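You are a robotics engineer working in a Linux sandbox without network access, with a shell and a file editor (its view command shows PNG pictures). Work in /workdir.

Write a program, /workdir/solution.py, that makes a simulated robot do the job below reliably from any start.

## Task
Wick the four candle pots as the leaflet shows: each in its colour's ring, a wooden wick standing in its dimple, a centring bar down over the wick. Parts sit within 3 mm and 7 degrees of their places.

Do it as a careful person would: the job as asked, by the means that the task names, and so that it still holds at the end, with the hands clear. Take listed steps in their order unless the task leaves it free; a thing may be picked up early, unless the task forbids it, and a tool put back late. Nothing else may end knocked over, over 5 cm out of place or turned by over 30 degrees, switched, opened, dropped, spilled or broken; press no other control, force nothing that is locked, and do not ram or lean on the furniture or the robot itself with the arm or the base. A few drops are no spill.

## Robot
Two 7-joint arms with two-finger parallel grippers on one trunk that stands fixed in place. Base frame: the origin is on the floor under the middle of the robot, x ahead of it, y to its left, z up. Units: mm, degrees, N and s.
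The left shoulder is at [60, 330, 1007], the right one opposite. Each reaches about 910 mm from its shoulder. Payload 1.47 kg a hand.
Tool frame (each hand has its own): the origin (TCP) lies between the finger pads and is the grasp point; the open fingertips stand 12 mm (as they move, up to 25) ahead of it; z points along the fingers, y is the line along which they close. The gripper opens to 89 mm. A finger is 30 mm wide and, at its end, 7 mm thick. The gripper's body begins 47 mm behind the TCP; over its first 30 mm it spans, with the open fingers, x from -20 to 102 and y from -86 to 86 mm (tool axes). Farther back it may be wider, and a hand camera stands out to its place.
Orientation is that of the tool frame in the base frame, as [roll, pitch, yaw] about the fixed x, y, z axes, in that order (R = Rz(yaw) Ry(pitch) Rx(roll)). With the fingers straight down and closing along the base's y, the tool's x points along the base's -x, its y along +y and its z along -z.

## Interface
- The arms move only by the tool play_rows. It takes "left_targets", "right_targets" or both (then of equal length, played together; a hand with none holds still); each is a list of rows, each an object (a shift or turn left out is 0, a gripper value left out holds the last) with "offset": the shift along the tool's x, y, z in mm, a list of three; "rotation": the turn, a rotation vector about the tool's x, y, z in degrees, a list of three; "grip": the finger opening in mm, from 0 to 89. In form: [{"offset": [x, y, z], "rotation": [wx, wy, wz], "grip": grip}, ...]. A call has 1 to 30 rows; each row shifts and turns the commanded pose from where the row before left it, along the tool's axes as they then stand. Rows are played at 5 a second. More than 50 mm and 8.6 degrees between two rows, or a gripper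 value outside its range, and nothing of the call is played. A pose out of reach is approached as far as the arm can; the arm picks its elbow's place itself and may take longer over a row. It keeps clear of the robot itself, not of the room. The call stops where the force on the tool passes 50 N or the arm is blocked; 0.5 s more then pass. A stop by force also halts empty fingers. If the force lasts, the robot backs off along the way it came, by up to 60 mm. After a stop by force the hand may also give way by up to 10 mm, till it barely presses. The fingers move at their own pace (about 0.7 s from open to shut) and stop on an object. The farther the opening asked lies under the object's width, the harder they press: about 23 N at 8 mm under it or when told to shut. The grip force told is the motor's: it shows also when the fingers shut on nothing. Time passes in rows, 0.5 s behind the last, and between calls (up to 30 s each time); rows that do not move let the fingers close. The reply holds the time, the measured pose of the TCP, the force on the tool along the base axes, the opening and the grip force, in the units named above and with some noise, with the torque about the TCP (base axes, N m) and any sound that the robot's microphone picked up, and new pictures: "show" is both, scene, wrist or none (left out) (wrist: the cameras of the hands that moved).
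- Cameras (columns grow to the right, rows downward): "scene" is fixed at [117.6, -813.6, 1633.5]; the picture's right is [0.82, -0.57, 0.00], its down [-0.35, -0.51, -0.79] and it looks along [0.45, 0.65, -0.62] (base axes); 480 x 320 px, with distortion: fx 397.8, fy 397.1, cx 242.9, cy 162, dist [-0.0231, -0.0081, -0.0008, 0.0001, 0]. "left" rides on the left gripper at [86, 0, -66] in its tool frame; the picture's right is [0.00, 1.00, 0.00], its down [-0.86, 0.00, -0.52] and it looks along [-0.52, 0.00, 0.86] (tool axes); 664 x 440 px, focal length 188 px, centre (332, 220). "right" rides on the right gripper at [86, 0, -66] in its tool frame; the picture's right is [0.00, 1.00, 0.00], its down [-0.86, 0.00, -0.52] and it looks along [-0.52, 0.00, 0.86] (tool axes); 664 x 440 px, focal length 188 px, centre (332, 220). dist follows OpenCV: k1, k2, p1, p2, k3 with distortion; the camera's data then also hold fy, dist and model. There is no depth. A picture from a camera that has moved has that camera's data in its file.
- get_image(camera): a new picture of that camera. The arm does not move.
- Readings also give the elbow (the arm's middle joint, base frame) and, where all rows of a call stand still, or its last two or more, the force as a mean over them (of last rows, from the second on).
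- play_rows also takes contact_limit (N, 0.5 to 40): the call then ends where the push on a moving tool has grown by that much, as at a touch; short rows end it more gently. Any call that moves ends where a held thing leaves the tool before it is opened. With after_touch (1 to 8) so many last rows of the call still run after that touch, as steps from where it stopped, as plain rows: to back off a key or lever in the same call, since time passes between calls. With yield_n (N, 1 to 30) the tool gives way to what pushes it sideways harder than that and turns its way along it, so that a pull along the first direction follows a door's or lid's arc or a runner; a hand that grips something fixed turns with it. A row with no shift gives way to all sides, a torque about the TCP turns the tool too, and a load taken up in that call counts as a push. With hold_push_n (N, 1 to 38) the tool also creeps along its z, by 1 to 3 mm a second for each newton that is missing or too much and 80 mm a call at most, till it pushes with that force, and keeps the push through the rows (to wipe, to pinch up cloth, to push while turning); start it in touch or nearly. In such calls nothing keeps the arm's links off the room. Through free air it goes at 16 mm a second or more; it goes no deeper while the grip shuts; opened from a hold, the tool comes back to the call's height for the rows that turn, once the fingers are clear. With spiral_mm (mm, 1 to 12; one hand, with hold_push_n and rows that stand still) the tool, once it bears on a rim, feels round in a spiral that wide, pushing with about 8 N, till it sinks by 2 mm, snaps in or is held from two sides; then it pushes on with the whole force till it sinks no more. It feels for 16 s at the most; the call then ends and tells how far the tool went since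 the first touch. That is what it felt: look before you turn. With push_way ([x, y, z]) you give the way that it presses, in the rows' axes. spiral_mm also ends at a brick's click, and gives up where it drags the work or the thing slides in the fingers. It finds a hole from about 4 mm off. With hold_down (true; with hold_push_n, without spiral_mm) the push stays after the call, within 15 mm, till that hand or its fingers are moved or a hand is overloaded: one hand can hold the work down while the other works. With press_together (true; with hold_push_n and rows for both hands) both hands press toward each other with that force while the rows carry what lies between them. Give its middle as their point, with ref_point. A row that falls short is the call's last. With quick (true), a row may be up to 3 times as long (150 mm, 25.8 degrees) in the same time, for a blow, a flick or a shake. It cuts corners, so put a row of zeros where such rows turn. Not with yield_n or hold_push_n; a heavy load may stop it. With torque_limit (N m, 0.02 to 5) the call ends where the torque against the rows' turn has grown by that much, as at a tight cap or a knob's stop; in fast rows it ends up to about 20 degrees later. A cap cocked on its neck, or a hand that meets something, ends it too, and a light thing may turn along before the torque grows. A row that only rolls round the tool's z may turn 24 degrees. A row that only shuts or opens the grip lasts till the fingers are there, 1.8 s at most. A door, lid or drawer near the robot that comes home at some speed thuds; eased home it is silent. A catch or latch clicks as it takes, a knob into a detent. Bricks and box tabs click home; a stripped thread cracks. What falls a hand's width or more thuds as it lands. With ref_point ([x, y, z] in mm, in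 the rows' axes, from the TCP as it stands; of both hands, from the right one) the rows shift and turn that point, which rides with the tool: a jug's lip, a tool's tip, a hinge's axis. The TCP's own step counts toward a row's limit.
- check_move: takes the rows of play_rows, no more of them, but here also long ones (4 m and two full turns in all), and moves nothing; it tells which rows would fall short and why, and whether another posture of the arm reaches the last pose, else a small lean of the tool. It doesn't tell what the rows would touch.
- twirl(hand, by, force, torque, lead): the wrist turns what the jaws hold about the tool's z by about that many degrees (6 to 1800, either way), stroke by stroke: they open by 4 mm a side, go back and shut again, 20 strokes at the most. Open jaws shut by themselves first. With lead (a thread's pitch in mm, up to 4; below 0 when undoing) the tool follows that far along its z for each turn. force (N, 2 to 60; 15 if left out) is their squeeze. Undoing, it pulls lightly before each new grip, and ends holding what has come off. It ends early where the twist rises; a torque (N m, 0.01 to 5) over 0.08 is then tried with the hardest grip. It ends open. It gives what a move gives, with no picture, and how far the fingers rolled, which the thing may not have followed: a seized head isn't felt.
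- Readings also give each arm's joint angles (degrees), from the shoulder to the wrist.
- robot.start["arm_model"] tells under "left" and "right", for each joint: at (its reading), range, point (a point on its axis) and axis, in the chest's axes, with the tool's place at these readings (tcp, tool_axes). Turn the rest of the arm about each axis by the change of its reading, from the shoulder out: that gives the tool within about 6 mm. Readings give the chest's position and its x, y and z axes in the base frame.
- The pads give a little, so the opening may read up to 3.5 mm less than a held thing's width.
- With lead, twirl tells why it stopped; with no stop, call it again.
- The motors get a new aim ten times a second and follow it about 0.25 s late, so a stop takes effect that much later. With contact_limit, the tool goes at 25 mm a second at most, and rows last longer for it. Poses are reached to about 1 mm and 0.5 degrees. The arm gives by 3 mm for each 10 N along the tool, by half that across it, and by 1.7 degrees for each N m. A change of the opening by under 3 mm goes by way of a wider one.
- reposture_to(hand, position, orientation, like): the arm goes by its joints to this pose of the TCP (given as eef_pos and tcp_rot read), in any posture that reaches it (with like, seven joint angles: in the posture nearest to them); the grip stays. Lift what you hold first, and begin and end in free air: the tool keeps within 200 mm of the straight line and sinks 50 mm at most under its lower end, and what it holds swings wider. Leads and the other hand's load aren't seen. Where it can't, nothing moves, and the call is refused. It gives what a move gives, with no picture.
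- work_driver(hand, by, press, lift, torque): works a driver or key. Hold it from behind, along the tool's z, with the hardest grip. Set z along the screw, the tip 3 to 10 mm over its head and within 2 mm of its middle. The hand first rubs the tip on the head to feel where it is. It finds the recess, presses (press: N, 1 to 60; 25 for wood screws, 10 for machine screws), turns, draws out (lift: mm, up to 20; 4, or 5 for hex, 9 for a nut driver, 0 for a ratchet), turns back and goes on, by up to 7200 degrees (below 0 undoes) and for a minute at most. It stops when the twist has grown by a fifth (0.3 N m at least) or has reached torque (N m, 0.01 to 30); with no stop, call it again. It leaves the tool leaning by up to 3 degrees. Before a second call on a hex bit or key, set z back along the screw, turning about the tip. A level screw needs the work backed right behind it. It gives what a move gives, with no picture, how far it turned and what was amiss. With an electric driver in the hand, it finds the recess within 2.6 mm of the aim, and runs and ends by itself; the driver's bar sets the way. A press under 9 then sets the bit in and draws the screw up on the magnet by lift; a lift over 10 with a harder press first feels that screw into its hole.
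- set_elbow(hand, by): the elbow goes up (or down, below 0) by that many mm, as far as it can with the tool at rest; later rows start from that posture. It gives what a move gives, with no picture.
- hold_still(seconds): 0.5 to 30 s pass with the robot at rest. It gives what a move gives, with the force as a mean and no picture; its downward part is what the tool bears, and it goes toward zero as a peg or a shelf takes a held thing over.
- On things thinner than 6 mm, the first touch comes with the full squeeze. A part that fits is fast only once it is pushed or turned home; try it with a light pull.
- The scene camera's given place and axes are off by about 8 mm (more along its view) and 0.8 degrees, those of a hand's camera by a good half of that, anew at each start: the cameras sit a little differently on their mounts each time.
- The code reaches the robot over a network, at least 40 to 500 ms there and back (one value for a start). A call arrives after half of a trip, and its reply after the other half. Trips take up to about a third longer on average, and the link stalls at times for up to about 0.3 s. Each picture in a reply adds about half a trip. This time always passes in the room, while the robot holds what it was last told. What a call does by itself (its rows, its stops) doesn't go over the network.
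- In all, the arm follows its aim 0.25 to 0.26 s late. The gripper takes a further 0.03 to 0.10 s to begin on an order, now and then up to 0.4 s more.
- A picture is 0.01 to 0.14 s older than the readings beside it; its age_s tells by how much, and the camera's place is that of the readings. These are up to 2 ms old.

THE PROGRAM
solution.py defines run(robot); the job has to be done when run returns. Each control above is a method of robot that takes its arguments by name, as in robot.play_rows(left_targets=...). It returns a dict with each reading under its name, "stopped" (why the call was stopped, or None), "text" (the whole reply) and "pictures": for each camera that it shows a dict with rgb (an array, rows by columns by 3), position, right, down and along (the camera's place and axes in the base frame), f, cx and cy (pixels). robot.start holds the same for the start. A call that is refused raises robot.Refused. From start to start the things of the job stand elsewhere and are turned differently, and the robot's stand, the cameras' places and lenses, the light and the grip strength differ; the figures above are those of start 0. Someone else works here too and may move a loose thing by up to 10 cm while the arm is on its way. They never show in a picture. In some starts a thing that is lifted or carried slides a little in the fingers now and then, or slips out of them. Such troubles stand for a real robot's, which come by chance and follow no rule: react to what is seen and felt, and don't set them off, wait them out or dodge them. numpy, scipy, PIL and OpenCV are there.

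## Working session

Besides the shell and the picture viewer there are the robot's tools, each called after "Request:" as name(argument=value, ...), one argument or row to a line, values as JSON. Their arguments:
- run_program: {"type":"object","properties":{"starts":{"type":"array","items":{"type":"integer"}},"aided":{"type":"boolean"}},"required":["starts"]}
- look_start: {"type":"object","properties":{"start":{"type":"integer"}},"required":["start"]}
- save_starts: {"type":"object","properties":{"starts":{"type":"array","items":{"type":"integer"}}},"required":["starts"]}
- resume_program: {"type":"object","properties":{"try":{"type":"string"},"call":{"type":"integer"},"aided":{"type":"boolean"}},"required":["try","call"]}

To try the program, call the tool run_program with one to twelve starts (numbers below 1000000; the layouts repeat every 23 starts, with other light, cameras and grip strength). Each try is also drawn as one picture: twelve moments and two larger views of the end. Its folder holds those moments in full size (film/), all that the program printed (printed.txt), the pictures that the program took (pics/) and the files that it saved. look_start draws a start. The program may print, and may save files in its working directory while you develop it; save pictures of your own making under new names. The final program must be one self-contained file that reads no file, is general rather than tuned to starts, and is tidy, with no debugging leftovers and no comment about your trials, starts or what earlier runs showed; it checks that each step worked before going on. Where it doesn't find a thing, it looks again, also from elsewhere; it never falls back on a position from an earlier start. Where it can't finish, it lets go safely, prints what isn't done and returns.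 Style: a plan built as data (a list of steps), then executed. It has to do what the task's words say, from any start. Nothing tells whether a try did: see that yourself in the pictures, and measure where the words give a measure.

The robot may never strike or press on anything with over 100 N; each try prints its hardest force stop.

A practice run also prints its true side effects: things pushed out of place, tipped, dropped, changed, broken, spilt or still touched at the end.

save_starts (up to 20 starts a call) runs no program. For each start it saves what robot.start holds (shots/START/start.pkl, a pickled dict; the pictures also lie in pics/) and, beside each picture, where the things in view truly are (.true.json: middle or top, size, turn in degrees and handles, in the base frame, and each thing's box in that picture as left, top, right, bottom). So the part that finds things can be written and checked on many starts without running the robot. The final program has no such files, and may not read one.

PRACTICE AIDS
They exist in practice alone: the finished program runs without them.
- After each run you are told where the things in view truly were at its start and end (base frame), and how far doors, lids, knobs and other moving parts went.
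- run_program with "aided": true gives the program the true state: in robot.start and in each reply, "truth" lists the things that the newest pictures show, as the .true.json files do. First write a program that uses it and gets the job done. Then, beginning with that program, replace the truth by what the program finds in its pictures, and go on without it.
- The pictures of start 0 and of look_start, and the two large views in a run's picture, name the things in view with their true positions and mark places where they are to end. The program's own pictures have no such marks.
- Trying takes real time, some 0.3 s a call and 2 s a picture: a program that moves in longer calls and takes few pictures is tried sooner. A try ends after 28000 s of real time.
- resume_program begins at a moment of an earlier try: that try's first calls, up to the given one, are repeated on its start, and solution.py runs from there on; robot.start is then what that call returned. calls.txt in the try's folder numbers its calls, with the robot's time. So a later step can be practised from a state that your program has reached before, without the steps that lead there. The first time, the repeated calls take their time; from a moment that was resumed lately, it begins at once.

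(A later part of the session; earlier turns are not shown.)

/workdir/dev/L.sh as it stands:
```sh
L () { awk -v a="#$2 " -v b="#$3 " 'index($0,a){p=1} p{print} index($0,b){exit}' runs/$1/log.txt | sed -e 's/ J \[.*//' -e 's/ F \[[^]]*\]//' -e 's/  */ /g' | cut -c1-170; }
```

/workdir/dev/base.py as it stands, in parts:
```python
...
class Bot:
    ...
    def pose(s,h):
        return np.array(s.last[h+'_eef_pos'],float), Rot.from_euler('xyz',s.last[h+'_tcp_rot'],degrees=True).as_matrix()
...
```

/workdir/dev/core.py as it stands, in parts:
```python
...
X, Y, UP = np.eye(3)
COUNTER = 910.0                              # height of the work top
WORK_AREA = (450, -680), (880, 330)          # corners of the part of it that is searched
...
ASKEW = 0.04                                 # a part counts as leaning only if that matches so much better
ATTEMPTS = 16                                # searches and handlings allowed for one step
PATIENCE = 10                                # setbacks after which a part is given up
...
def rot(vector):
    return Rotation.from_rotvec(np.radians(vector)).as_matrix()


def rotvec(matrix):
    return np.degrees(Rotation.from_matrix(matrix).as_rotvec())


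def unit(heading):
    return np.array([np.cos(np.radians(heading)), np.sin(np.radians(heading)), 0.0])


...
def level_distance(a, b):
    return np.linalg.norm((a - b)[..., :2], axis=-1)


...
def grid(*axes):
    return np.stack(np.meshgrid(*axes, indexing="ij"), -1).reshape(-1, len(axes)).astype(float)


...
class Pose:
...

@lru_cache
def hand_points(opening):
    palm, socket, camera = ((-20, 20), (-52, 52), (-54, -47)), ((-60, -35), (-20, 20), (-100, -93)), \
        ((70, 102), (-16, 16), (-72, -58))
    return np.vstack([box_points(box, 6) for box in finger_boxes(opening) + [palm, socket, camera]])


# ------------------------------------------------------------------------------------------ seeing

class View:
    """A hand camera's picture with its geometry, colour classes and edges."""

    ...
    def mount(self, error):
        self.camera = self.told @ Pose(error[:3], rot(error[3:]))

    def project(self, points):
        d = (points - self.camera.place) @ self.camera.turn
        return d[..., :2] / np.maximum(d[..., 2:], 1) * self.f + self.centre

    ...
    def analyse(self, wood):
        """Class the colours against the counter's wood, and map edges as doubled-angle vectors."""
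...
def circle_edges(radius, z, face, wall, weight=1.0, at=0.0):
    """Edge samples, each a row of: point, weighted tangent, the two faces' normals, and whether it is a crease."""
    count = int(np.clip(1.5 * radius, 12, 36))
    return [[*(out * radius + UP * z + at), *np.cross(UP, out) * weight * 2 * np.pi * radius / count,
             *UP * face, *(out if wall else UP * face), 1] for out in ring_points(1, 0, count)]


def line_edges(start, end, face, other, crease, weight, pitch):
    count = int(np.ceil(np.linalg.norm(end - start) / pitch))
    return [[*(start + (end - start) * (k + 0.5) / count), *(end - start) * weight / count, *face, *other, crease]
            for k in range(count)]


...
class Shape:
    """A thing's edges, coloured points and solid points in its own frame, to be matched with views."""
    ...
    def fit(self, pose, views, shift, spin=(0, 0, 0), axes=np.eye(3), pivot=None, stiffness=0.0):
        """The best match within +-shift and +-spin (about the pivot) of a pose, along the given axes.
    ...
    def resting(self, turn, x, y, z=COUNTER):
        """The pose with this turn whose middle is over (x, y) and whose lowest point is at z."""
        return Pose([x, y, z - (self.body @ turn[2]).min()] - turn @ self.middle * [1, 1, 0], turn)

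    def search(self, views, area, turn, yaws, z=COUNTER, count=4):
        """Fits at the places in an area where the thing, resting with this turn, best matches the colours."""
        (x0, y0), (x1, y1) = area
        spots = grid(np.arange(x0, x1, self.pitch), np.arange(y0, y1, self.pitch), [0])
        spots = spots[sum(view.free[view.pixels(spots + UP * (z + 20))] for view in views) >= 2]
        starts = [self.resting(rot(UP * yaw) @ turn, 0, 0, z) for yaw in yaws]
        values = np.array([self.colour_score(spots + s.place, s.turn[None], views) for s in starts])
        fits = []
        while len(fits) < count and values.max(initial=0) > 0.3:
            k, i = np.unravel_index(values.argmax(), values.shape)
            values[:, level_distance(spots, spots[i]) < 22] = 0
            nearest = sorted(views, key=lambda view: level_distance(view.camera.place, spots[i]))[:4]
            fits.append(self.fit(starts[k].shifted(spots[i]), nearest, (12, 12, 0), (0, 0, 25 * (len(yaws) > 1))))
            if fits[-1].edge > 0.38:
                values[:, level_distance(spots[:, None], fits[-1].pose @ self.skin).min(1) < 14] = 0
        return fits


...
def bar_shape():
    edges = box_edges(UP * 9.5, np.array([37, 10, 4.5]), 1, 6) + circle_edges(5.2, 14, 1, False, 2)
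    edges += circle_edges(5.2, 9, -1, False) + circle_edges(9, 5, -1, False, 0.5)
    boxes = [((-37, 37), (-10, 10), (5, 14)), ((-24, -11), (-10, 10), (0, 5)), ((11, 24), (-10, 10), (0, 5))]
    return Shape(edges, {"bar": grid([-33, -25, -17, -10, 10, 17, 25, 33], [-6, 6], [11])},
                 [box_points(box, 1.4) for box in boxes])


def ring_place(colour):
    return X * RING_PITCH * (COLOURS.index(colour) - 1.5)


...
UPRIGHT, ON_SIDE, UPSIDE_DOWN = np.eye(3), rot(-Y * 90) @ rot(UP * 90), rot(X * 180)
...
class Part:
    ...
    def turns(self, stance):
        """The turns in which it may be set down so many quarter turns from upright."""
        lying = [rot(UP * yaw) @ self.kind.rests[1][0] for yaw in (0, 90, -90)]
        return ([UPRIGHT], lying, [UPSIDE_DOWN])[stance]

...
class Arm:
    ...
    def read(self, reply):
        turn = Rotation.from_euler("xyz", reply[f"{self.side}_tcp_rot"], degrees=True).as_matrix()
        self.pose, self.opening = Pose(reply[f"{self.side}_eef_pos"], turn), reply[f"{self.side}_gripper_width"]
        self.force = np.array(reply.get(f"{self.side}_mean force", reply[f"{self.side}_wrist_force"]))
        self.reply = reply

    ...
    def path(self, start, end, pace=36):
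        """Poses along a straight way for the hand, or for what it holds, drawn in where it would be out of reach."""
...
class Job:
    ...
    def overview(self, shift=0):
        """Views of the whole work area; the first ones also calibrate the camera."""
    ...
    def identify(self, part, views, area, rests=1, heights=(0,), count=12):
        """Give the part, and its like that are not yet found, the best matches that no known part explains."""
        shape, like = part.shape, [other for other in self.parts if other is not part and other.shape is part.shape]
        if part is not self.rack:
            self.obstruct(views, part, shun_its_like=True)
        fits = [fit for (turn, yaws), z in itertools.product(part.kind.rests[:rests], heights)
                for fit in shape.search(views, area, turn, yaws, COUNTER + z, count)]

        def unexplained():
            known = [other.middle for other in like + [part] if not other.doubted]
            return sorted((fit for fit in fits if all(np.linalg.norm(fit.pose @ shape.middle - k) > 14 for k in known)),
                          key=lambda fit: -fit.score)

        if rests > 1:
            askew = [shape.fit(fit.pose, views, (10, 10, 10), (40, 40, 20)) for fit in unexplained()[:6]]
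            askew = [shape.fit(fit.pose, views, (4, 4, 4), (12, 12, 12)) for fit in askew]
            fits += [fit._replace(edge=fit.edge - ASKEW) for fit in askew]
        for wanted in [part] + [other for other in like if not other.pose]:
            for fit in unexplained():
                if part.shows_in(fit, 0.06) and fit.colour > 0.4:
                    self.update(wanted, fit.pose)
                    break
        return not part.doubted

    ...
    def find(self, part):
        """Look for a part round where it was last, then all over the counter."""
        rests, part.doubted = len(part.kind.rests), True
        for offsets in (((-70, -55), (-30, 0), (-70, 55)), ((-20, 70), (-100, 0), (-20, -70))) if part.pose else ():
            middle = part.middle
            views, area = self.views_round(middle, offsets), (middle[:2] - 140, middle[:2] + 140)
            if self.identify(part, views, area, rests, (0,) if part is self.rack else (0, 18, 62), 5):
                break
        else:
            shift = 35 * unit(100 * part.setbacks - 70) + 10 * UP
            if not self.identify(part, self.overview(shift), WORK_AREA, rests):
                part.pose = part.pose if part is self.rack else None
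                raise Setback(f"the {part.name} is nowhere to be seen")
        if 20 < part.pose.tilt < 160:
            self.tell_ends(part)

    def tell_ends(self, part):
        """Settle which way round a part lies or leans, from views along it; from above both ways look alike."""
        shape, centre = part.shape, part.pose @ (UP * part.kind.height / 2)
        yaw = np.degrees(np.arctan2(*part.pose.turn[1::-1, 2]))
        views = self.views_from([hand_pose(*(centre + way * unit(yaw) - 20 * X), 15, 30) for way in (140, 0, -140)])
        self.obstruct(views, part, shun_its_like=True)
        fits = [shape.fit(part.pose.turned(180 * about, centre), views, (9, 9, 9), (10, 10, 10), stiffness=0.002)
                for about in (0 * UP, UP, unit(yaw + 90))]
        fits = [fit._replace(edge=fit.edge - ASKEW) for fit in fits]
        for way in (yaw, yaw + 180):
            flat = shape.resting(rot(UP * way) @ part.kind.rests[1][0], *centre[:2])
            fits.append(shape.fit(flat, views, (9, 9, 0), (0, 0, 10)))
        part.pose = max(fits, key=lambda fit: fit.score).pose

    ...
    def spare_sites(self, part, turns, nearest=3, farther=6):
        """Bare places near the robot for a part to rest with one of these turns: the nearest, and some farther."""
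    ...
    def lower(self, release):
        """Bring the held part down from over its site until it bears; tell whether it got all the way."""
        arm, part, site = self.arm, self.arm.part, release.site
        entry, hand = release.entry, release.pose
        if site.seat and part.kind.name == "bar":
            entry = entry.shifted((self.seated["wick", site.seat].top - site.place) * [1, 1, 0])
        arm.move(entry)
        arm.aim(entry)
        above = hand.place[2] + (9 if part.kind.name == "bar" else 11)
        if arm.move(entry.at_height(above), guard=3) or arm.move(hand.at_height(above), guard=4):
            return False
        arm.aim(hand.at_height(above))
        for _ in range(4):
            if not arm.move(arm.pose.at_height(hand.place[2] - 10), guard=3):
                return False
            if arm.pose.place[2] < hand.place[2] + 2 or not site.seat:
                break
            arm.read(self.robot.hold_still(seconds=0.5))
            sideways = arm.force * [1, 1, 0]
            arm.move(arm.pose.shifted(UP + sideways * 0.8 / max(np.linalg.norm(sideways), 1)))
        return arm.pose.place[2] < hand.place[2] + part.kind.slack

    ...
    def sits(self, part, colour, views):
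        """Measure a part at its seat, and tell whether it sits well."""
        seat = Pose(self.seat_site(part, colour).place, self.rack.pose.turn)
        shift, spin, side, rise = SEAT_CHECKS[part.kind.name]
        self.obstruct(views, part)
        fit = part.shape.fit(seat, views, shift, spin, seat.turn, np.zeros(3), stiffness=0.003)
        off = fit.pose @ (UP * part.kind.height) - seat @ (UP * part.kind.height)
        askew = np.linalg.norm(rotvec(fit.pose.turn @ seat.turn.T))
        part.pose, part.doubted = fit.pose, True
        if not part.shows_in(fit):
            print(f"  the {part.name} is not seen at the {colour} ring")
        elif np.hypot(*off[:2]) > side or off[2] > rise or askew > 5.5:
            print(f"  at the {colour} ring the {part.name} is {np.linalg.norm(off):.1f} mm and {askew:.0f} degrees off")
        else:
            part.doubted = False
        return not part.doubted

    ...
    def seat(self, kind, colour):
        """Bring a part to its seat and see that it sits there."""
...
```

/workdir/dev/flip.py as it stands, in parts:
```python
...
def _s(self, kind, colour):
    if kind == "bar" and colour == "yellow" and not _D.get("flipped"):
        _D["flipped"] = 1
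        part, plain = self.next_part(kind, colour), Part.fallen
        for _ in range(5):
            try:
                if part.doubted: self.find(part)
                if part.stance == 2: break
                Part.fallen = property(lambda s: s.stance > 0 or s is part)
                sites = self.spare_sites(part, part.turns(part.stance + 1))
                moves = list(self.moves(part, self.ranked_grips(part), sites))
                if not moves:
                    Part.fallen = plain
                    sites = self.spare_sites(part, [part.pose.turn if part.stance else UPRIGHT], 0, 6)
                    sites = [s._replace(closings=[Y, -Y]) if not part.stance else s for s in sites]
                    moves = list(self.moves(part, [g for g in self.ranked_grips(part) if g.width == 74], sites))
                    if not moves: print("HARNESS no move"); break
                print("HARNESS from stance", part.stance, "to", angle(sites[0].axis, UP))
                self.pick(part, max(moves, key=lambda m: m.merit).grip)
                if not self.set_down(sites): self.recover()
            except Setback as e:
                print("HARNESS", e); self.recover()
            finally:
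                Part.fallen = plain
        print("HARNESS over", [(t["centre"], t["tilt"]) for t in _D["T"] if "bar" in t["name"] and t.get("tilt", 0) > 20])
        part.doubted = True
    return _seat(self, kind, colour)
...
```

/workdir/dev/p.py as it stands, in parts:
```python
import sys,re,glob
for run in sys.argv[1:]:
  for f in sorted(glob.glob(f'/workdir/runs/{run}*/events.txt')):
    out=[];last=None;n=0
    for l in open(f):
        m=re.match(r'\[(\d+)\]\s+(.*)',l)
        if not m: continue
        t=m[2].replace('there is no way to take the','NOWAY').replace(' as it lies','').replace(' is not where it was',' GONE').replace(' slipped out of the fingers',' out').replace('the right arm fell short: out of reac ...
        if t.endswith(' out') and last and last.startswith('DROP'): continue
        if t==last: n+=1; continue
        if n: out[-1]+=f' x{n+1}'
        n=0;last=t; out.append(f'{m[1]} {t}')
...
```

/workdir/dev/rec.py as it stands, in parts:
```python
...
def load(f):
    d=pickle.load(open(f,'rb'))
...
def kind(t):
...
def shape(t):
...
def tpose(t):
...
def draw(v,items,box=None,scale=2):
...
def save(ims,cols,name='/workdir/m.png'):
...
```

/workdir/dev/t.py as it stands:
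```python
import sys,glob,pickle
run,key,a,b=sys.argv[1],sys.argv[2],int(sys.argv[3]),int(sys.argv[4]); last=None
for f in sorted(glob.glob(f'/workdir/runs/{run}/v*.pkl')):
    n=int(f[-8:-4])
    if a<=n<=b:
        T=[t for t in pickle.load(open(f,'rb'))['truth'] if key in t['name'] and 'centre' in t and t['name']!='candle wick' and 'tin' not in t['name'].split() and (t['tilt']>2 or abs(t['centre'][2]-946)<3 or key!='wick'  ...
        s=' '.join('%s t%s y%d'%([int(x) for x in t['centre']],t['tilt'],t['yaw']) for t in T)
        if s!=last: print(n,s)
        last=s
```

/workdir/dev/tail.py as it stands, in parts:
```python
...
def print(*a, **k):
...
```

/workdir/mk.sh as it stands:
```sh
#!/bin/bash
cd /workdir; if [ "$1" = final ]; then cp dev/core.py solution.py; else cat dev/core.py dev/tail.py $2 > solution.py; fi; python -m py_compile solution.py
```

```bash
cd /workdir && python dev/p.py 018; for r in runs/018_*; do echo $r; grep -h "HARNESS over" $r/events.txt | cut -c1-200; done
```

```text
018_start1 | 67 slid yellow pot 13mm 3deg; 69 yellow pot slid in fingers as it was lifted; 302 HARNESS from stance 0 to 89.99999999999999; 338 HARNESS from stance 1 to 89.99999999999999 x4; 468 it found no way there; nothing moved; 477 unwound [-121.8, 16.7, 143.4, 90.7, -13.6, 93.3, 20.4] [9.9,; 477 seat bar yellow: not done; 563 inspect: not done; 563 relay bar w74 t90>0; 643 All four pots are wicked.
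018_start13 | 298 HARNESS from stance 0 to 89.99999999999999; 337 HARNESS from stance 1 to 89.99999999999999 x4; 468 HARNESS over [([554.0, -107.0, 920.0], 90)]; 520 bar out; 557 relay bar w74 t90>0; 565 bar has shifted; 566 relay bar w74 t90>90; 600 relay bar w74 t90>0; 677 All four pots are wicked.
018_start19 | 251 bar GONE; 271 slid bar 2mm 5deg; 292 HARNESS from stance 0 to 89.99999999999999; 329 HARNESS from stance 1 to 180.0; 358 HARNESS no move; 358 HARNESS over [([549.0, 20.0, 920.0], 173)]; 364 NOWAY bar x10; 491 seat bar blue: not done; 508 inspect: not done; 509 seat bar blue: not done; 526 inspect: not done; 527 seat bar blue: not done; 544 inspect: not done; 545 Not in place: bar at blue ring
018_start5 | 280 HARNESS from stance 0 to 89.99999999999999; 294 slid bar 3mm 0deg; 316 HARNESS from stance 1 to 89.99999999999999 x4; 447 it found no way there; nothing moved; 456 unwound [-122.1, 16.1, 143.1, 90.0, -12.9, 93.5, 19.2] [8.6,; 456 seat bar yellow: not done; 507 slid bar 4mm 4deg; 510 slid bar 3mm 4deg; 544 inspect: not done; 544 relay bar w74 t90>0; 618 All four pots are wicked.
runs/018_start1
runs/018_start13
[468] HARNESS over [([554.0, -107.0, 920.0], 90)]
runs/018_start19
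[358] HARNESS over [([549.0, 20.0, 920.0], 173)]
runs/018_start5
```

```bash
cd /workdir && cat runs/018_start19/events.txt | cut -c1-140 | head -70
```

```text
[251]   the bar is not where it was
[271] slid bar 2mm 5deg
[292] HARNESS from stance 0 to 89.99999999999999
[329] HARNESS from stance 1 to 180.0
[358] HARNESS no move
[358] HARNESS over [([549.0, 20.0, 920.0], 173)]
[364]   there is no way to take the bar as it lies
[371]   there is no way to take the bar as it lies
[378]   there is no way to take the bar as it lies
[447]   there is no way to take the bar as it lies
[454]   there is no way to take the bar as it lies
[461]   there is no way to take the bar as it lies
[468]   there is no way to take the bar as it lies
[475]   there is no way to take the bar as it lies
[482]   there is no way to take the bar as it lies
[489]   there is no way to take the bar as it lies
[491] seat bar blue: not done
[508] inspect: not done
[509] seat bar blue: not done
[526] inspect: not done
[527] seat bar blue: not done
[544] inspect: not done
[545] Not in place: bar at the blue ring
```

```bash
cd /workdir && . dev/L.sh; L 018_start19 329 372 | grep -v "^ #" | cut -c1-150 | head -60; python dev/t.py 018_start19 bar 356 365 | tail -8 | cut -c1-220; ls runs/018_start19/v03[5-6]*.pkl; cat dev/v.py | head -30
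```

```text
 fit tell_ends bar 3 [550.5 29.3 922.4] d [ 0. -0.4 0.1] [-1.5 1.9 0.2] e0.39 c0.95
 fit tell_ends bar 3 [551.4 7.6 920.5] d [ 0.5 -8.2 -0.4] [ 8.6 -1.1 0. ] e0.32 c0.97
 fit tell_ends bar 3 [551.3 10.8 917.3] d [ 0.4 -5.2 -2. ] [-0.3 -0.8 -0.4] e0.33 c0.97
 fit tell_ends bar 3 [554.2 8.4 920. ] d [ 3. -3.5 0. ] [-0. 0. 0.5] e0.36 c0.98
 fit tell_ends bar 3 [550.6 27.3 920. ] d [ 0.2 -6.5 0. ] [ 0. -0. -0.3] e0.43 c0.94
HARNESS from stance 1 to 180.0
 fit measure bar 1 [550.7 26.9 920. ] d [ 0.1 -0.4 0. ] [-0. 0. 0.2] e0.42 c0.91
 fit measure bar 1 [550.7 25.7 920. ] d [ 0.1 -1.2 0. ] [0. 0. 0.4] e0.46 c0.89
 fit check_hold bar 1 [550. 25.8 940.1] d [ 0.3 -1.2 0.1] [ 0. 0. -0.] e0.44 c0.89
 fit check_hold bar 1 [551.1 20.9 958.3] d [1. 0.6 1.1] [-0. 0. -0.] e0.29 c0.85
 fit identify bar 3 [547. 19.2 925.6] d [0.2 0. 1.7] [-1.8 -3. -0.3] e0.43 c0.94
 fit identify bar 3 [548.2 19. 904.9] d [ 0.4 0.3 -5.1] [ 0.1 -3.7 0. ] e0.48 c0.95
 fit identify bar 3 [548.1 18.9 931.5] d [ -2.2 -0.8 -10. ] [-3. 17.9 0.4] e0.33 c0.93
 fit identify bar 3 [545.2 18.9 907.9] d [ 2.1 0.8 -10. ] [ 2.5 -11.2 0.4] e0.41 c0.86
 fit identify bar 3 [546.6 21.6 918.8] d [ 0.1 -1.2 -10. ] [21.9 1.2 0.7] e0.30 c0.91
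 fit identify bar 3 [550.1 19.9 908.8] d [ -1.4 0. -10. ] [-2.3 6.2 0.1] e0.31 c0.92
 fit identify bar 3 [547. 19.2 925.6] d [0. 0. 0.] [0. 0. 0.] e0.43 c0.94
 fit identify bar 3 [548.1 19. 904.9] d [-0. -0. -0.] [-0.3 0.1 -0. ] e0.48 c0.95
 fit identify bar 3 [548.2 18.6 927.9] d [ 2.3 0.8 -4. ] [ 6.1 -12. -0.7] e0.36 c0.95
 fit identify bar 3 [545.5 19. 905.9] d [ 0.3 0.1 -2. ] [-1.4 -0.2 -0.3] e0.41 c0.86
 fit identify bar 3 [547. 21. 914.5] d [ 0.1 0.3 -4. ] [-5. -1.9 -0.2] e0.35 c0.95
 fit identify bar 3 [550.1 19.9 908.7] d [ 0. -0. -0.] [0.2 0.1 0. ] e0.31 c0.92
 found bar [548.1 19. 904.9] tilt 4
HARNESS no move
HARNESS over [([549.0, 20.0, 920.0], 173)]
 fit identify bar 3 [547. 19.5 924.6] d [0. 0.1 0.7] [-1.8 -4.6 0. ] e0.45 c0.94
 fit identify bar 3 [548.6 19.2 903.6] d [ 0.7 -0.3 -6.5] [ 0.4 -4.4 -0.1] e0.50 c0.94
 fit identify bar 3 [546.6 18.9 932. ] d [ 1.1 -0.7 -10. ] [-0.2 -4.1 -0.2] e0.38 c0.96
 fit identify bar 3 [547.8 18.8 914.9] d [-1.9 10. 3.6] [27.9 1. 0.9] e0.31 c0.90
 fit identify bar 3 [547. 21.6 918.8] d [ 0.4 -2.2 -10. ] [22.2 -0.2 0.8] e0.29 c0.92
 fit identify bar 3 [550.4 19.1 908.9] d [ -1.5 0.1 -10. ] [-12. 3.7 -0.7] e0.33 c0.92
 fit identify bar 3 [546.9 19.4 924.6] d [-0. -0.1 0. ] [-0. -0.1 -0.1] e0.45 c0.94
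 fit identify bar 3 [548.6 19.2 903.6] d [-0. -0. -0.] [-0.4 0.1 -0. ] e0.50 c0.94
 fit identify bar 3 [546.5 19.8 927.9] d [ 0.1 0.3 -4. ] [-3.1 -0.7 -0.4] e0.42 c0.95
 fit identify bar 3 [547.8 20.7 911.4] d [-0.8 4. -2.7] [-12. -4.2 -0.8] e0.37 c0.93
 fit identify bar 3 [547.4 21.1 914.5] d [-0.2 0.3 -4. ] [-4.7 -3.3 -0. ] e0.35 c0.94
 fit identify bar 3 [550.4 19.3 907.9] d [ 0. 0.1 -0.9] [ 2.2 0.5 -0.1] e0.33 c0.91
 found bar [548.6 19.2 903.6] tilt 4
 there is no way to take the bar as it lies
 fit identify bar 3 [547.5 19.2 923.6] d [ 0. 0. -0.4] [-0.8 -1.8 -0.1] e0.46 c0.94
 fit identify bar 3 [548.6 19.2 903.2] d [ 0.7 -0.2 -6.8] [ 1.2 -4. -0.2] e0.52 c0.95
 fit identify bar 3 [546.5 18.4 932. ] d [ 0.9 -0.2 -10. ] [ 2.4 -3.7 0.7] e0.37 c0.97
 fit identify bar 3 [546.8 21.8 918.9] d [ 0.2 -1.9 -10. ] [23. 0.2 0.8] e0.29 c0.91
 fit identify bar 3 [548. 18.1 913.4] d [-1.8 9.7 2.3] [25.9 0.6 0.8] e0.30 c0.93
 fit identify bar 3 [550.5 19. 908.9] d [ -1.2 -0.1 -10. ] [-2. 5.7 -0.3] e0.31 c0.92
 fit identify bar 3 [547.5 19.2 923.6] d [0. 0. 0.] [0. 0. 0.] e0.46 c0.94
 fit identify bar 3 [548.6 19.2 903.2] d [0. 0. 0.] [0. 0. 0.] e0.52 c0.95
 fit identify bar 3 [545.5 19.1 927.8] d [ 0.6 0. -4. ] [-3.7 -8.5 -0.7] e0.43 c0.97
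 fit identify bar 3 [547.9 21.3 914.6] d [-0.1 0.4 -4. ] [-4.7 -6.4 -0.9] e0.35 c0.94
 fit identify bar 3 [549. 19.9 908.7] d [-0.5 4. -4. ] [-12. -7.4 -2.1] e0.37 c0.93
 fit identify bar 3 [550.6 19.4 905.6] d [ 0.1 0.3 -3.2] [-0.4 0.2 0. ] e0.34 c0.92
 found bar [548.6 19.2 903.2] tilt 4
 there is no way to take the bar as it lies
356 
runs/018_start19/v0354.pkl
runs/018_start19/v0356.pkl
runs/018_start19/v0358.pkl
runs/018_start19/v0360.pkl
runs/018_start19/v0362.pkl
runs/018_start19/v0364.pkl
runs/018_start19/v0367.pkl
runs/018_start19/v0369.pkl
import sys; sys.path.insert(0,'/workdir/dev')
from rec import *
run=sys.argv[1]; ims=[]
for n in sys.argv[2:]:
    d=pickle.load(open(f'/workdir/runs/{run}/v{int(n):04d}.pkl','rb'))
    im=cv2.resize(d['pic']['rgb'][110:400,192:472],None,fx=1.5,fy=1.5,interpolation=cv2.INTER_CUBIC).copy()
    cv2.putText(im,n,(5,20),0,0.7,(255,0,0),2); ims.append(im)
save(ims,3)
```

```bash
cd /workdir && cat dev/rec.py | head -40; python - <<'EOF'
import sys; sys.path.insert(0,'/workdir/dev')
from rec import *
ims=[]
for n in (354,356,358,360,362,364):
    d=pickle.load(open(f'/workdir/runs/018_start19/v{n:04d}.pkl','rb'))
    v=View(d['pic'],Pose(d['place'],d['turn']),d['opening']); v.mount(d['mount'])
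    u=v.project(np.array([549,20,920.])).round().astype(int)
    im=cv2.getRectSubPix(d['pic']['rgb'],(140,140),(float(u[0]),float(u[1])))
    ims.append(cv2.resize(im,None,fx=3,fy=3,interpolation=cv2.INTER_CUBIC))
    if n==364: print([t for t in d['truth'] if 'bar' in t['name'] and t.get('tilt',0)>20])
cv2.imwrite('/workdir/dev/ud.png',np.vstack([np.hstack(ims[:3]),np.hstack(ims[3:])])[...,::-1])
EOF
```

```text
import sys, glob, pickle, re, importlib, time, numpy as np
sys.path.insert(0,'/workdir/dev')
import core as C
from core import *
np.set_printoptions(suppress=True, precision=1, linewidth=200)
def load(f):
    d=pickle.load(open(f,'rb'))
    v=View(d['pic'],Pose(d['place'],d['turn']),d['opening'])
    if d['mount'] is not None: v.mount(d['mount']); v.analyse(d['wood'])
    return d,v
def kind(t):
    for k in ('rack','pot','wick','bar'):
        if k in t['name'] and 'wax' not in t['name']: return k
SH={'wick':wick_shape(),'bar':bar_shape(),**{c:pot_shape(c) for c in COLOURS}}
def shape(t):
    k=kind(t); return SH[t['name'].split()[0]] if k=='pot' else SH.get(k)
def tpose(t):
    k=kind(t); R=rot(UP*t['yaw'])
    if k=='rack': return Pose(np.array([*t['centre'][:2],910.])+R@[0,5,0],R)
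    return Pose(np.array(t['centre'])-UP*KINDS[k].height/2,R)
def draw(v,items,box=None,scale=2):
    im=cv2.resize(v.rgb,None,fx=scale,fy=scale,interpolation=cv2.INTER_CUBIC)
    for sh,pose,col in items:
        eye=pose.inverse()@v.camera.place
        fr,bk=((n@eye)>(n*sh.point).sum(1) for n in (sh.face,sh.other))
        shown=np.where(sh.crease,fr|bk,fr^bk); P=pose@sh.point[shown]
        r,c=v.pixels(P); ok=((P-v.camera.place)@v.camera.turn[:,2]<v.depth[r,c])&(v.free[r,c]>0)
        for p in (v.project(P[ok])+.5)*scale-.5: cv2.circle(im,tuple(int(x*4) for x in p),4,col,-1,cv2.LINE_AA,2)
    if box: im=im[box[1]*scale:box[3]*scale,box[0]*scale:box[2]*scale]
    return im
def save(ims,cols,name='/workdir/m.png'):
    while len(ims)%cols: ims.append(ims[0]*0)
    cv2.imwrite(name,np.vstack([np.hstack(ims[i:i+cols]) for i in range(0,len(ims),cols)])[...,::-1])
[]
```

View /workdir/dev/ud.png

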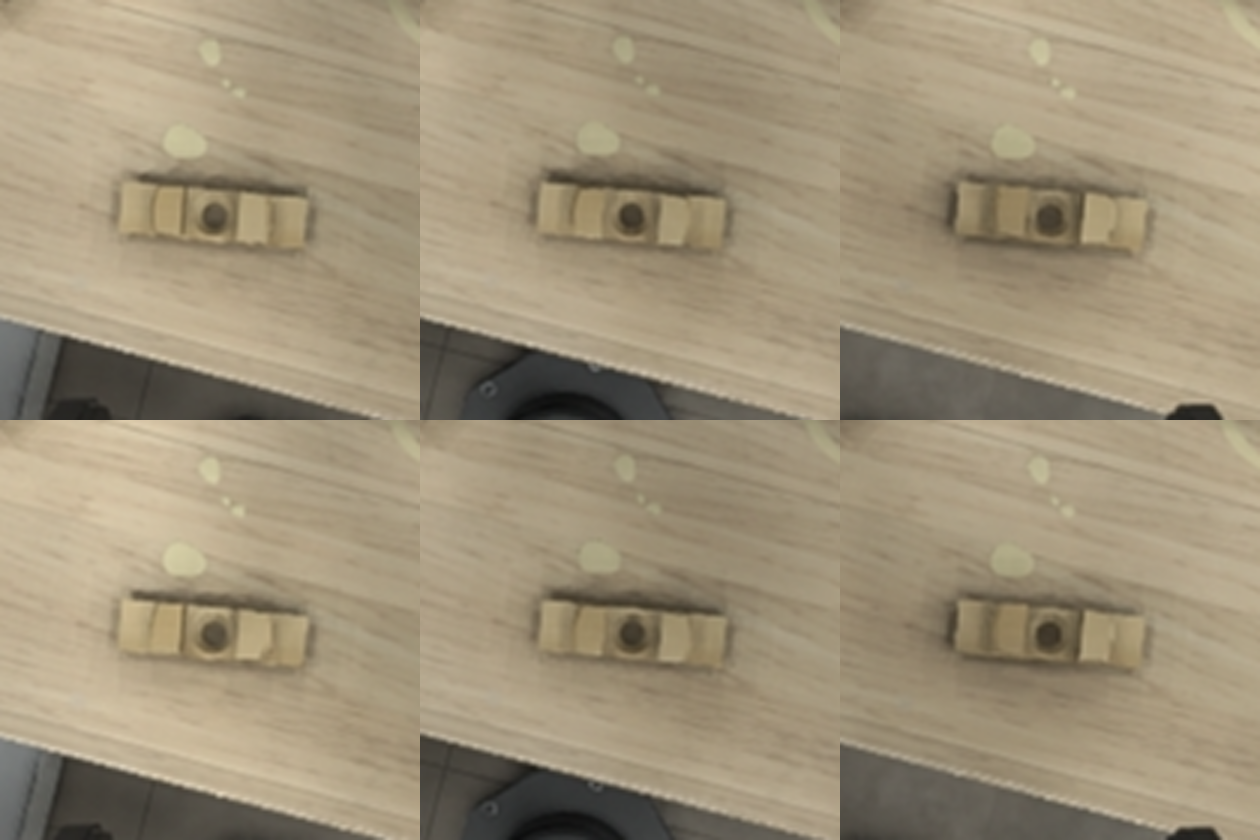

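```bash
cd /workdir && python - <<'EOF'
s=open('dev/core.py').read()
def R(a,b,n=1):
    global s
    assert s.count(a)==n,(a,s.count(a))
    s=s.replace(a,b)
R('''    edges += circle_edges(5.2, 9, -1, False) + circle_edges(9, 5, -1, False, 0.5)
''','''    edges += circle_edges(5.2, 9, -1, False) + circle_edges(9, 5, -1, False, 0.5)
    for end in (1, -1):
        sole = np.array([(11, -10, 0), (22, -10, 0), (24, 0, 0), (22, 10, 0), (11, 10, 0)]) * end
        for start, stop in zip(sole, np.roll(sole, 1, 0)):
            edges += line_edges(start, stop, -UP, -UP, 1, 1, 4)
''')
R('''            fits += [fit._replace(edge=fit.edge - ASKEW) for fit in askew]
''','''            fits += [fit._replace(edge=fit.edge - ASKEW) for fit in askew if not shape.sinks(fit.pose)]
''')
R('''        fits = [fit._replace(edge=fit.edge - ASKEW) for fit in fits]
''','''        fits = [fit._replace(edge=fit.edge - ASKEW) for fit in fits if not shape.sinks(fit.pose)]
''')
R('''    def search(self, views, area''','''    def sinks(self, pose):
        """Whether the thing would reach into the counter in this pose."""
        return (pose @ self.body)[:, 2].min() < COUNTER - 3

    def search(self, views, area''')
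open('dev/core.py','w').write(s)
EOF
cat > dev/h13.py <<'EOF'
# upright against upside-down scores for bars, on saved views
import sys; sys.path.insert(0,'/workdir/dev')
from rec import *
sh=bar_shape()
def scores(run,calls,at,yaw,z=COUNTER):
    V=[load(f'/workdir/runs/{run}/v{n:04d}.pkl')[1] for n in calls]; o=[]
    for turn in (UPRIGHT,UPSIDE_DOWN):
        f=sh.fit(sh.resting(rot(UP*yaw)@turn,*at,z),V,(8,8,0),(0,0,20)); o.append('e%.2f c%.2f'%(f.edge,f.colour))
    return o,V,f
if __name__=='__main__':
    for calls in ((354,356,358),(360,362,364),(354,),(356,),(358,)):
        o,V,f=scores('018_start19',calls,(549,20),90); print('upside down',calls,o)
    o,V,f=scores('018_start19',(354,356,358),(549,20),90)
    ims=[]
    for v in V:
        u=v.project(np.array([549,20,920.])).round().astype(int)
        ims.append(draw(v,[(sh,f.pose,(255,0,0))],(u[0]-45,u[1]-25,u[0]+45,u[1]+25),5))
    save(ims,3)
    for run in ('018_start19','018_start1','018_start5','018_start13'):
        F=sorted(glob.glob(f'/workdir/runs/{run}/v*.pkl'))[6:9]; calls=[int(x[-8:-4]) for x in F]
        T={tuple(t['centre']):t for x in F for t in pickle.load(open(x,'rb'))['truth'] if 'bar' in t['name']}
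        for t in T.values(): print('upright',run,t['centre'],scores(run,calls,t['centre'][:2],t['yaw'])[0])
EOF
OMP_NUM_THREADS=1 python dev/h13.py
```

```text
upside down (354, 356, 358) ['e0.39 c0.96', 'e0.40 c0.94']
upside down (360, 362, 364) ['e0.38 c0.95', 'e0.41 c0.93']
upside down (354,) ['e0.42 c0.93', 'e0.40 c0.96']
upside down (356,) ['e0.47 c0.97', 'e0.43 c0.97']
upside down (358,) ['e0.38 c0.93', 'e0.37 c0.94']Traceback (most recent call last):
  File "/workdir/dev/h13.py", line 22, in <module>
    for t in T.values(): print('upright',run,t['centre'],scores(run,calls,t['centre'][:2],t['yaw'])[0])
                                                         ~~~~~~^^^^^^^^^^^^^^^^^^^^^^^^^^^^^^^^^^^^
  File "/workdir/dev/h13.py", line 8, in scores
    f=sh.fit(sh.resting(rot(UP*yaw)@turn,*at,z),V,(8,8,0),(0,0,20)); o.append('e%.2f c%.2f'%(f.edge,f.colour))
  File "/workdir/dev/core.py", line 359, in fit
    value = (self.edge_score(places, turns, views, stage < 2) + 0.25 * self.colour_score(places, turns, views)
             ~~~~~~~~~~~~~~~^^^^^^^^^^^^^^^^^^^^^^^^^^^^^^^^^
  File "/workdir/dev/core.py", line 335, in edge_score
    found = cv2.remap(view.soft_edges if soft else view.edges, u, v, cv2.INTER_LINEAR)
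                      ^^^^^^^^^^^^^^^
AttributeError: 'View' object has no attribute 'soft_edges'
```

View /workdir/m.png

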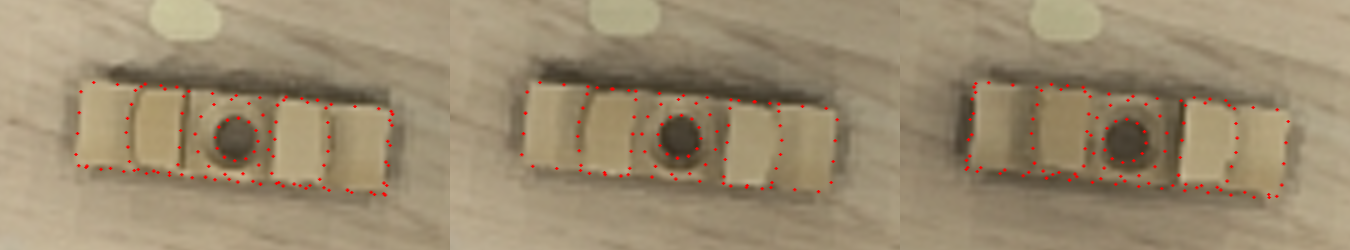

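```bash
cd /workdir && cat > dev/h13.py <<'EOF'
import sys; sys.path.insert(0,'/workdir/dev')
from rec import *
sh=bar_shape()
E=[]
for end in (1,-1):
    for a,b in (((11,-9,0),(11,9,0)),((22,-9,0),(24,0,0)),((24,0,0),(22,9,0))):
        E+=line_edges(np.array(a)*end,np.array(b)*end,-UP,-UP,1,1,3)
feet=Shape(E,{'bar':grid([-17,17],[-5,5],[0])},[np.zeros((1,3))])
def views(run,calls):
    D=[load(f'/workdir/runs/{run}/v{n:04d}.pkl') for n in calls]
    for d,v in D:
        if d['mount'] is None:
            m=pickle.load(open(sorted(glob.glob(f'/workdir/runs/{run}/v*.pkl'))[-1],'rb')); v.mount(m['mount']); v.analyse(m['wood'])
    return [v for d,v in D]
def scores(V,at,yaw,z=COUNTER):
    o=[]
    for turn in (UPRIGHT,UPSIDE_DOWN):
        f=sh.fit(sh.resting(rot(UP*yaw)@turn,*at,z),V,(8,8,0),(0,0,20)); o.append(f.edge)
    return o+[feet.fit(f.pose,V,(1.5,1.5,1.5)).edge]
if __name__=='__main__':
    fmt=lambda o:' '.join('%.2f'%x for x in o)
    for calls in ((354,356,358),(360,362,364),(354,),(356,),(358,)):
        print('upside down',calls,fmt(scores(views('018_start19',calls),(549,20),90)))
    A=[];B=[]
    for run in ('018_start19','018_start1','018_start5','018_start13'):
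        F=sorted(glob.glob(f'/workdir/runs/{run}/v*.pkl')); calls=[int(x[-8:-4]) for x in F[6:9]]; V=views(run,calls)
        T={tuple(t['centre']):t for x in F[:9] for t in pickle.load(open(x,'rb'))['truth'] if 'bar' in t['name']}
        for t in T.values(): A.append(scores(V,t['centre'][:2],t['yaw']))
        calls=[int(x[-8:-4]) for x in F[-8:]]
        for k in range(0,8,2):
            V=views(run,calls[k:k+2]); d=pickle.load(open(F[-8+k],'rb'))
            for t in d['truth']:
                if 'bar' in t['name'] and t['centre'][2]>960 and abs(t['centre'][1]-V[0].camera.place[1]-30)<50:
                    up=sh.fit(tpose(t),V,(3,3,0),(0,0,3)); fl=up.pose@Pose(UP*19,UPSIDE_DOWN)
                    B.append([up.edge,sh.fit(fl,V,(2,2,2)).edge,feet.fit(fl,V,(1.5,1.5,1.5)).edge])
    np.set_printoptions(precision=2)
    print('upright on the counter\n',np.array(A).T); print('seated\n',np.array(B).T)
EOF
OMP_NUM_THREADS=1 python dev/h13.py
```

```text
upside down (354, 356, 358) 0.39 0.40 0.35
upside down (360, 362, 364) 0.38 0.41 0.38
upside down (354,) 0.42 0.40 0.36
upside down (356,) 0.47 0.43 0.27
upside down (358,) 0.38 0.37 0.33
upright on the counter
 [[ 0.57  0.57  0.59  0.58  0.57  0.58  0.58  0.53  0.57  0.52  0.6   0.57  0.61  0.58  0.58  0.61]
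 [ 0.31  0.2   0.27  0.26  0.29  0.21  0.28  0.23  0.25  0.24  0.28  0.25  0.37  0.28  0.21  0.24]
 [-0.03 -0.11 -0.06 -0.05 -0.04 -0.07 -0.08 -0.05 -0.03 -0.1  -0.07 -0.07 -0.   -0.03 -0.11 -0.09]]
seated
 [[0.47 0.48 0.55 0.52 0.53 0.55 0.52 0.53 0.53 0.53 0.59 0.56]
 [0.33 0.31 0.37 0.34 0.37 0.39 0.38 0.39 0.4  0.38 0.44 0.42]
 [0.04 0.03 0.01 0.03 0.05 0.06 0.04 0.   0.03 0.05 0.04 0.04]]
```

```bash
cd /workdir && python - <<'EOF'
s=open('dev/core.py').read()
def R(a,b,n=1):
    global s
    assert s.count(a)==n,(a,s.count(a))
    s=s.replace(a,b)
R('''    for end in (1, -1):
        sole = np.array([(11, -10, 0), (22, -10, 0), (24, 0, 0), (22, 10, 0), (11, 10, 0)]) * end
        for start, stop in zip(sole, np.roll(sole, 1, 0)):
            edges += line_edges(start, stop, -UP, -UP, 1, 1, 4)
''','')
R('''def ring_place(colour):
''','''@lru_cache
def feet_shape():
    """The two feet under a bar, by their edges that run across it."""
    lines = np.array([[(11, -9, 0), (11, 9, 0)], [(22, -9, 0), (24, 0, 0)], [(24, 0, 0), (22, 9, 0)]])
    edges = [row for start, end in (*lines, *-lines) for row in line_edges(start, end, -UP, -UP, 1, 1, 3)]
    soles = grid([-17, 17], [-5, 5], [0])
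    return Shape(edges, {"bar": soles}, [soles])


def ring_place(colour):
''')
R('''        else:
            shift = 35 * unit(100 * part.setbacks - 70) + 10 * UP
            if not self.identify(part, self.overview(shift), WORK_AREA, rests):
''','''        else:
            views = self.overview(35 * unit(100 * part.setbacks - 70) + 10 * UP)
            if not self.identify(part, views, WORK_AREA, rests):
''')
R('''        if 20 < part.pose.tilt < 160:
            self.tell_ends(part)

''','''        if 20 < part.pose.tilt < 160:
            self.tell_ends(part)
        self.tell_faces(part, views)

    def tell_faces(self, part, views):
        """Take a bar that seems upright to be upside down if its feet show."""
        if part.kind.name == "bar" and part.pose.tilt < 20:
            views = sorted(views, key=lambda view: level_distance(view.camera.place, part.middle))[:3]
            upturned = part.shape.fit(part.pose @ Pose(UP * 16, UPSIDE_DOWN), views, (6, 6, 4), (0, 0, 4)).pose
            if feet_shape().fit(upturned, views, (1.5, 1.5, 1.5)).edge > FEET_SHOW:
                part.pose = upturned

''')
R('''ATTEMPTS = 16 ''','''FEET_SHOW = 0.18                             # least edge score at which a bar's feet count as seen
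ATTEMPTS = 16 ''')
R('''        off = fit.pose @ (UP * part.kind.height) - seat @ (UP * part.kind.height)
        askew = np.linalg.norm(rotvec(fit.pose.turn @ seat.turn.T))
        part.pose, part.doubted = fit.pose, True
''','''        part.pose, part.doubted = fit.pose, True
        self.tell_faces(part, views)
        off = part.top - seat @ (UP * part.kind.height)
        askew = np.linalg.norm(rotvec(part.pose.turn @ seat.turn.T))
''')
open('dev/core.py','w').write(s)
EOF
cat > dev/h14.py <<'EOF'
# feet score on every saved check of a seated bar (upright), as tell_faces computes it
import sys; sys.path.insert(0,'/workdir/dev')
from rec import *
from multiprocessing import Pool
cv2.setNumThreads(1); sh=bar_shape()
def one(run):
    F=sorted(glob.glob(run+'/v*.pkl')); out=[]; call=0
    for l in open(run+'/log.txt'):
        if m:=re.match(r'\s+#(\d+)',l): call=int(m[1])
        if m:=re.match(r'\s+fit sits bar (\d) \[([^\]]*)\] d \[[^\]]*\] \[[^\]]*\] e([\d.-]+)',l):
            if float(m[3])<0.33: continue
            V=[load(f)[1] for f in [f for f in F if int(f[-8:-4])<=call][-2:]]; p=np.array(m[2].split(),float)
            up=max((sh.fit(Pose(p,rot(UP*y)),V,(1,1,1),(0,0,12)) for y in (70,90,110)),key=lambda f:f.edge)
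            u=sh.fit(up.pose@Pose(UP*16,UPSIDE_DOWN),V,(6,6,4),(0,0,4)).pose
            out.append(feet_shape().fit(u,V,(1.5,1.5,1.5)).edge)
    return out
if __name__=='__main__':
    with Pool() as P: R=sum(P.map(one,sorted(glob.glob('/workdir/runs/014_*')+glob.glob('/workdir/runs/018_*')),1),[])
    np.set_printoptions(precision=2); print(len(R),np.sort(R)[-12:],np.median(R))
EOF
OMP_NUM_THREADS=1 python dev/h14.py
```

```text
multiprocessing.pool.RemoteTraceback: 
"""
Traceback (most recent call last):
  File "/workdir/dev/h14.py", line 8, in one
    for l in open(run+'/log.txt'):
             ~~~~^^^^^^^^^^^^^^^^
FileNotFoundError: [Errno 2] No such file or directory: '/workdir/runs/014_start23/log.txt'
"""

The above exception was the direct cause of the following exception:

Traceback (most recent call last):
  File "/workdir/dev/h14.py", line 18, in <module>
    with Pool() as P: R=sum(P.map(one,sorted(glob.glob('/workdir/runs/014_*')+glob.glob('/workdir/runs/018_*')),1),[])
                            ~~~~~^^^^^^^^^^^^^^^^^^^^^^^^^^^^^^^^^^^^^^^^^^^^^^^^^^^^^^^^^^^^^^^^^^^^^^^^^^^^^^^^^
FileNotFoundError: [Errno 2] No such file or directory: '/workdir/runs/014_start23/log.txt'
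```

```bash
cd /workdir && ls runs/*/log.txt | wc -l; sed -i "s#sorted(glob.glob('/workdir/runs/014_\*')+glob.glob('/workdir/runs/018_\*'))#[f[:-8] for f in sorted(glob.glob('/workdir/runs/01[4-8]*/log.txt'))]#" dev/h14.py; OMP_NUM_THREADS=1 timeout 550 python dev/h14.py 2>&1 | tail -3; grep -n "choose\|relay\|HARNESS\|found\|slipped\|shifted" runs/018_start13/log.txt | sed -n '/HARNESS over/,$p' | cut -c1-150; . dev/L.sh; L 018_start13 515 521
```

```text
50
135 [0.06 0.06 0.06 0.06 0.06 0.06 0.07 0.07 0.07 0.07 0.08 0.08] 0.03726891678831237
653:HARNESS over [([554.0, -107.0, 920.0], 90)]
673:     found bar [ 561.1 -106.2  920. ] tilt 90
685:  choose bar [554.2  96.9 910. ] tilt 0 h7 l25 w20 m7.5 -> [ 678.6 -117.5  967. ] yellow
720:  choose bar [596.4 162.9 910. ] tilt 0 h22 l25 w20 m7.3 -> [ 686.2 -197.6  967. ] green
736:  the bar slipped out of the fingers
757:     found bar [613.3 108.6 910. ] tilt 0
758:  choose bar [613.3 108.6 910. ] tilt 0 h57 l25 w20 m6.8 -> [ 686.2 -197.6  967. ] green
795:  choose bar [ 560.7 -106.5  920. ] tilt 90 h1 l50 w74 m2.4 -> [ 550. -105.  915.] None
796:relay bar w74 t90>0
807:  the bar has shifted
809:  choose bar [ 561.2 -103.7  920. ] tilt 90 h1 l25 w74 m5.4 -> [561. -80. 925.] None
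810:relay bar w74 t90>90
856:     found bar [561.4 -80.1 920. ] tilt 90
868:  choose bar [561.3 -80.2 920. ] tilt 90 h0 l50 w74 m2.4 -> [550. -80. 915.] None
869:relay bar w74 t90>0
917:     found bar [551.5 -79.5 910. ] tilt 0
918:  choose bar [551.5 -79.5 910. ] tilt 0 h1 l30 w20 m6.8 -> [ 694.9 -276.9  967. ] blue
 #515 r t795.4 [596.5 162.1 943.3] h21 l25 w31.7 st576 
 fit measure bar 1 [596.6 163.5 910. ] d [0.1 0.6 0. ] [0. 0. 0.2] e0.44 c0.64
 #516 r t796.9 [596.4 162.1 943.2] h21 l25 w19.8 st576 
 #517 r t798.0 [596.5 162.9 964. ] h21 l25 w19.8 st582 heldErr [ 0.1 -0. 0.2] tilt 0 
 #518 r t799.0 [596.6 163.1 963.7] h21 l25 w19.8 st582 heldErr [ 0. -0.2 0.5] tilt 0 
 fit check_hold bar 1 [596.4 163.5 929.7] d [-0.6 0.2 -0.8] [ 0.1 -0.3 0. ] e0.46 c0.91
 #519 r t800.8 [ 598.4 162.6 1055.1] h21 l25 w19.8 st613 heldErr [0.8 0. 0.9] tilt 0 
 #520 r t802.9 [ 645.6 -29.5 1055.6] h60 l25 w11.0 st560 stopped in row 8 (right hand): the held thing left the tool; the comma heldErr [ 24.8 -8.4 -54.6] tilt 0 ['heard:
 the bar slipped out of the fingers
 #521 r t804.2 [ 643.8 -25. 1055.6] h61 l25 w18.9 st560 
```

```bash
cd /workdir && python - <<'EOF'
t=open('dev/flip.py').read()
t=t.replace("""                sites = self.spare_sites(part, part.turns(part.stance + 1))
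""","""                sites = self.spare_sites(part, part.turns(part.stance + 1), 12, 6)
                sites = [s for s in sites if s.place[1] > 0] or sites
""").replace("for _ in range(5):","for _ in range(4):")
open('dev/flip.py','w').write(t)
EOF
./mk.sh dbg dev/flip.py; awk 'length>120' dev/core.py
```

```text
(no output)
```

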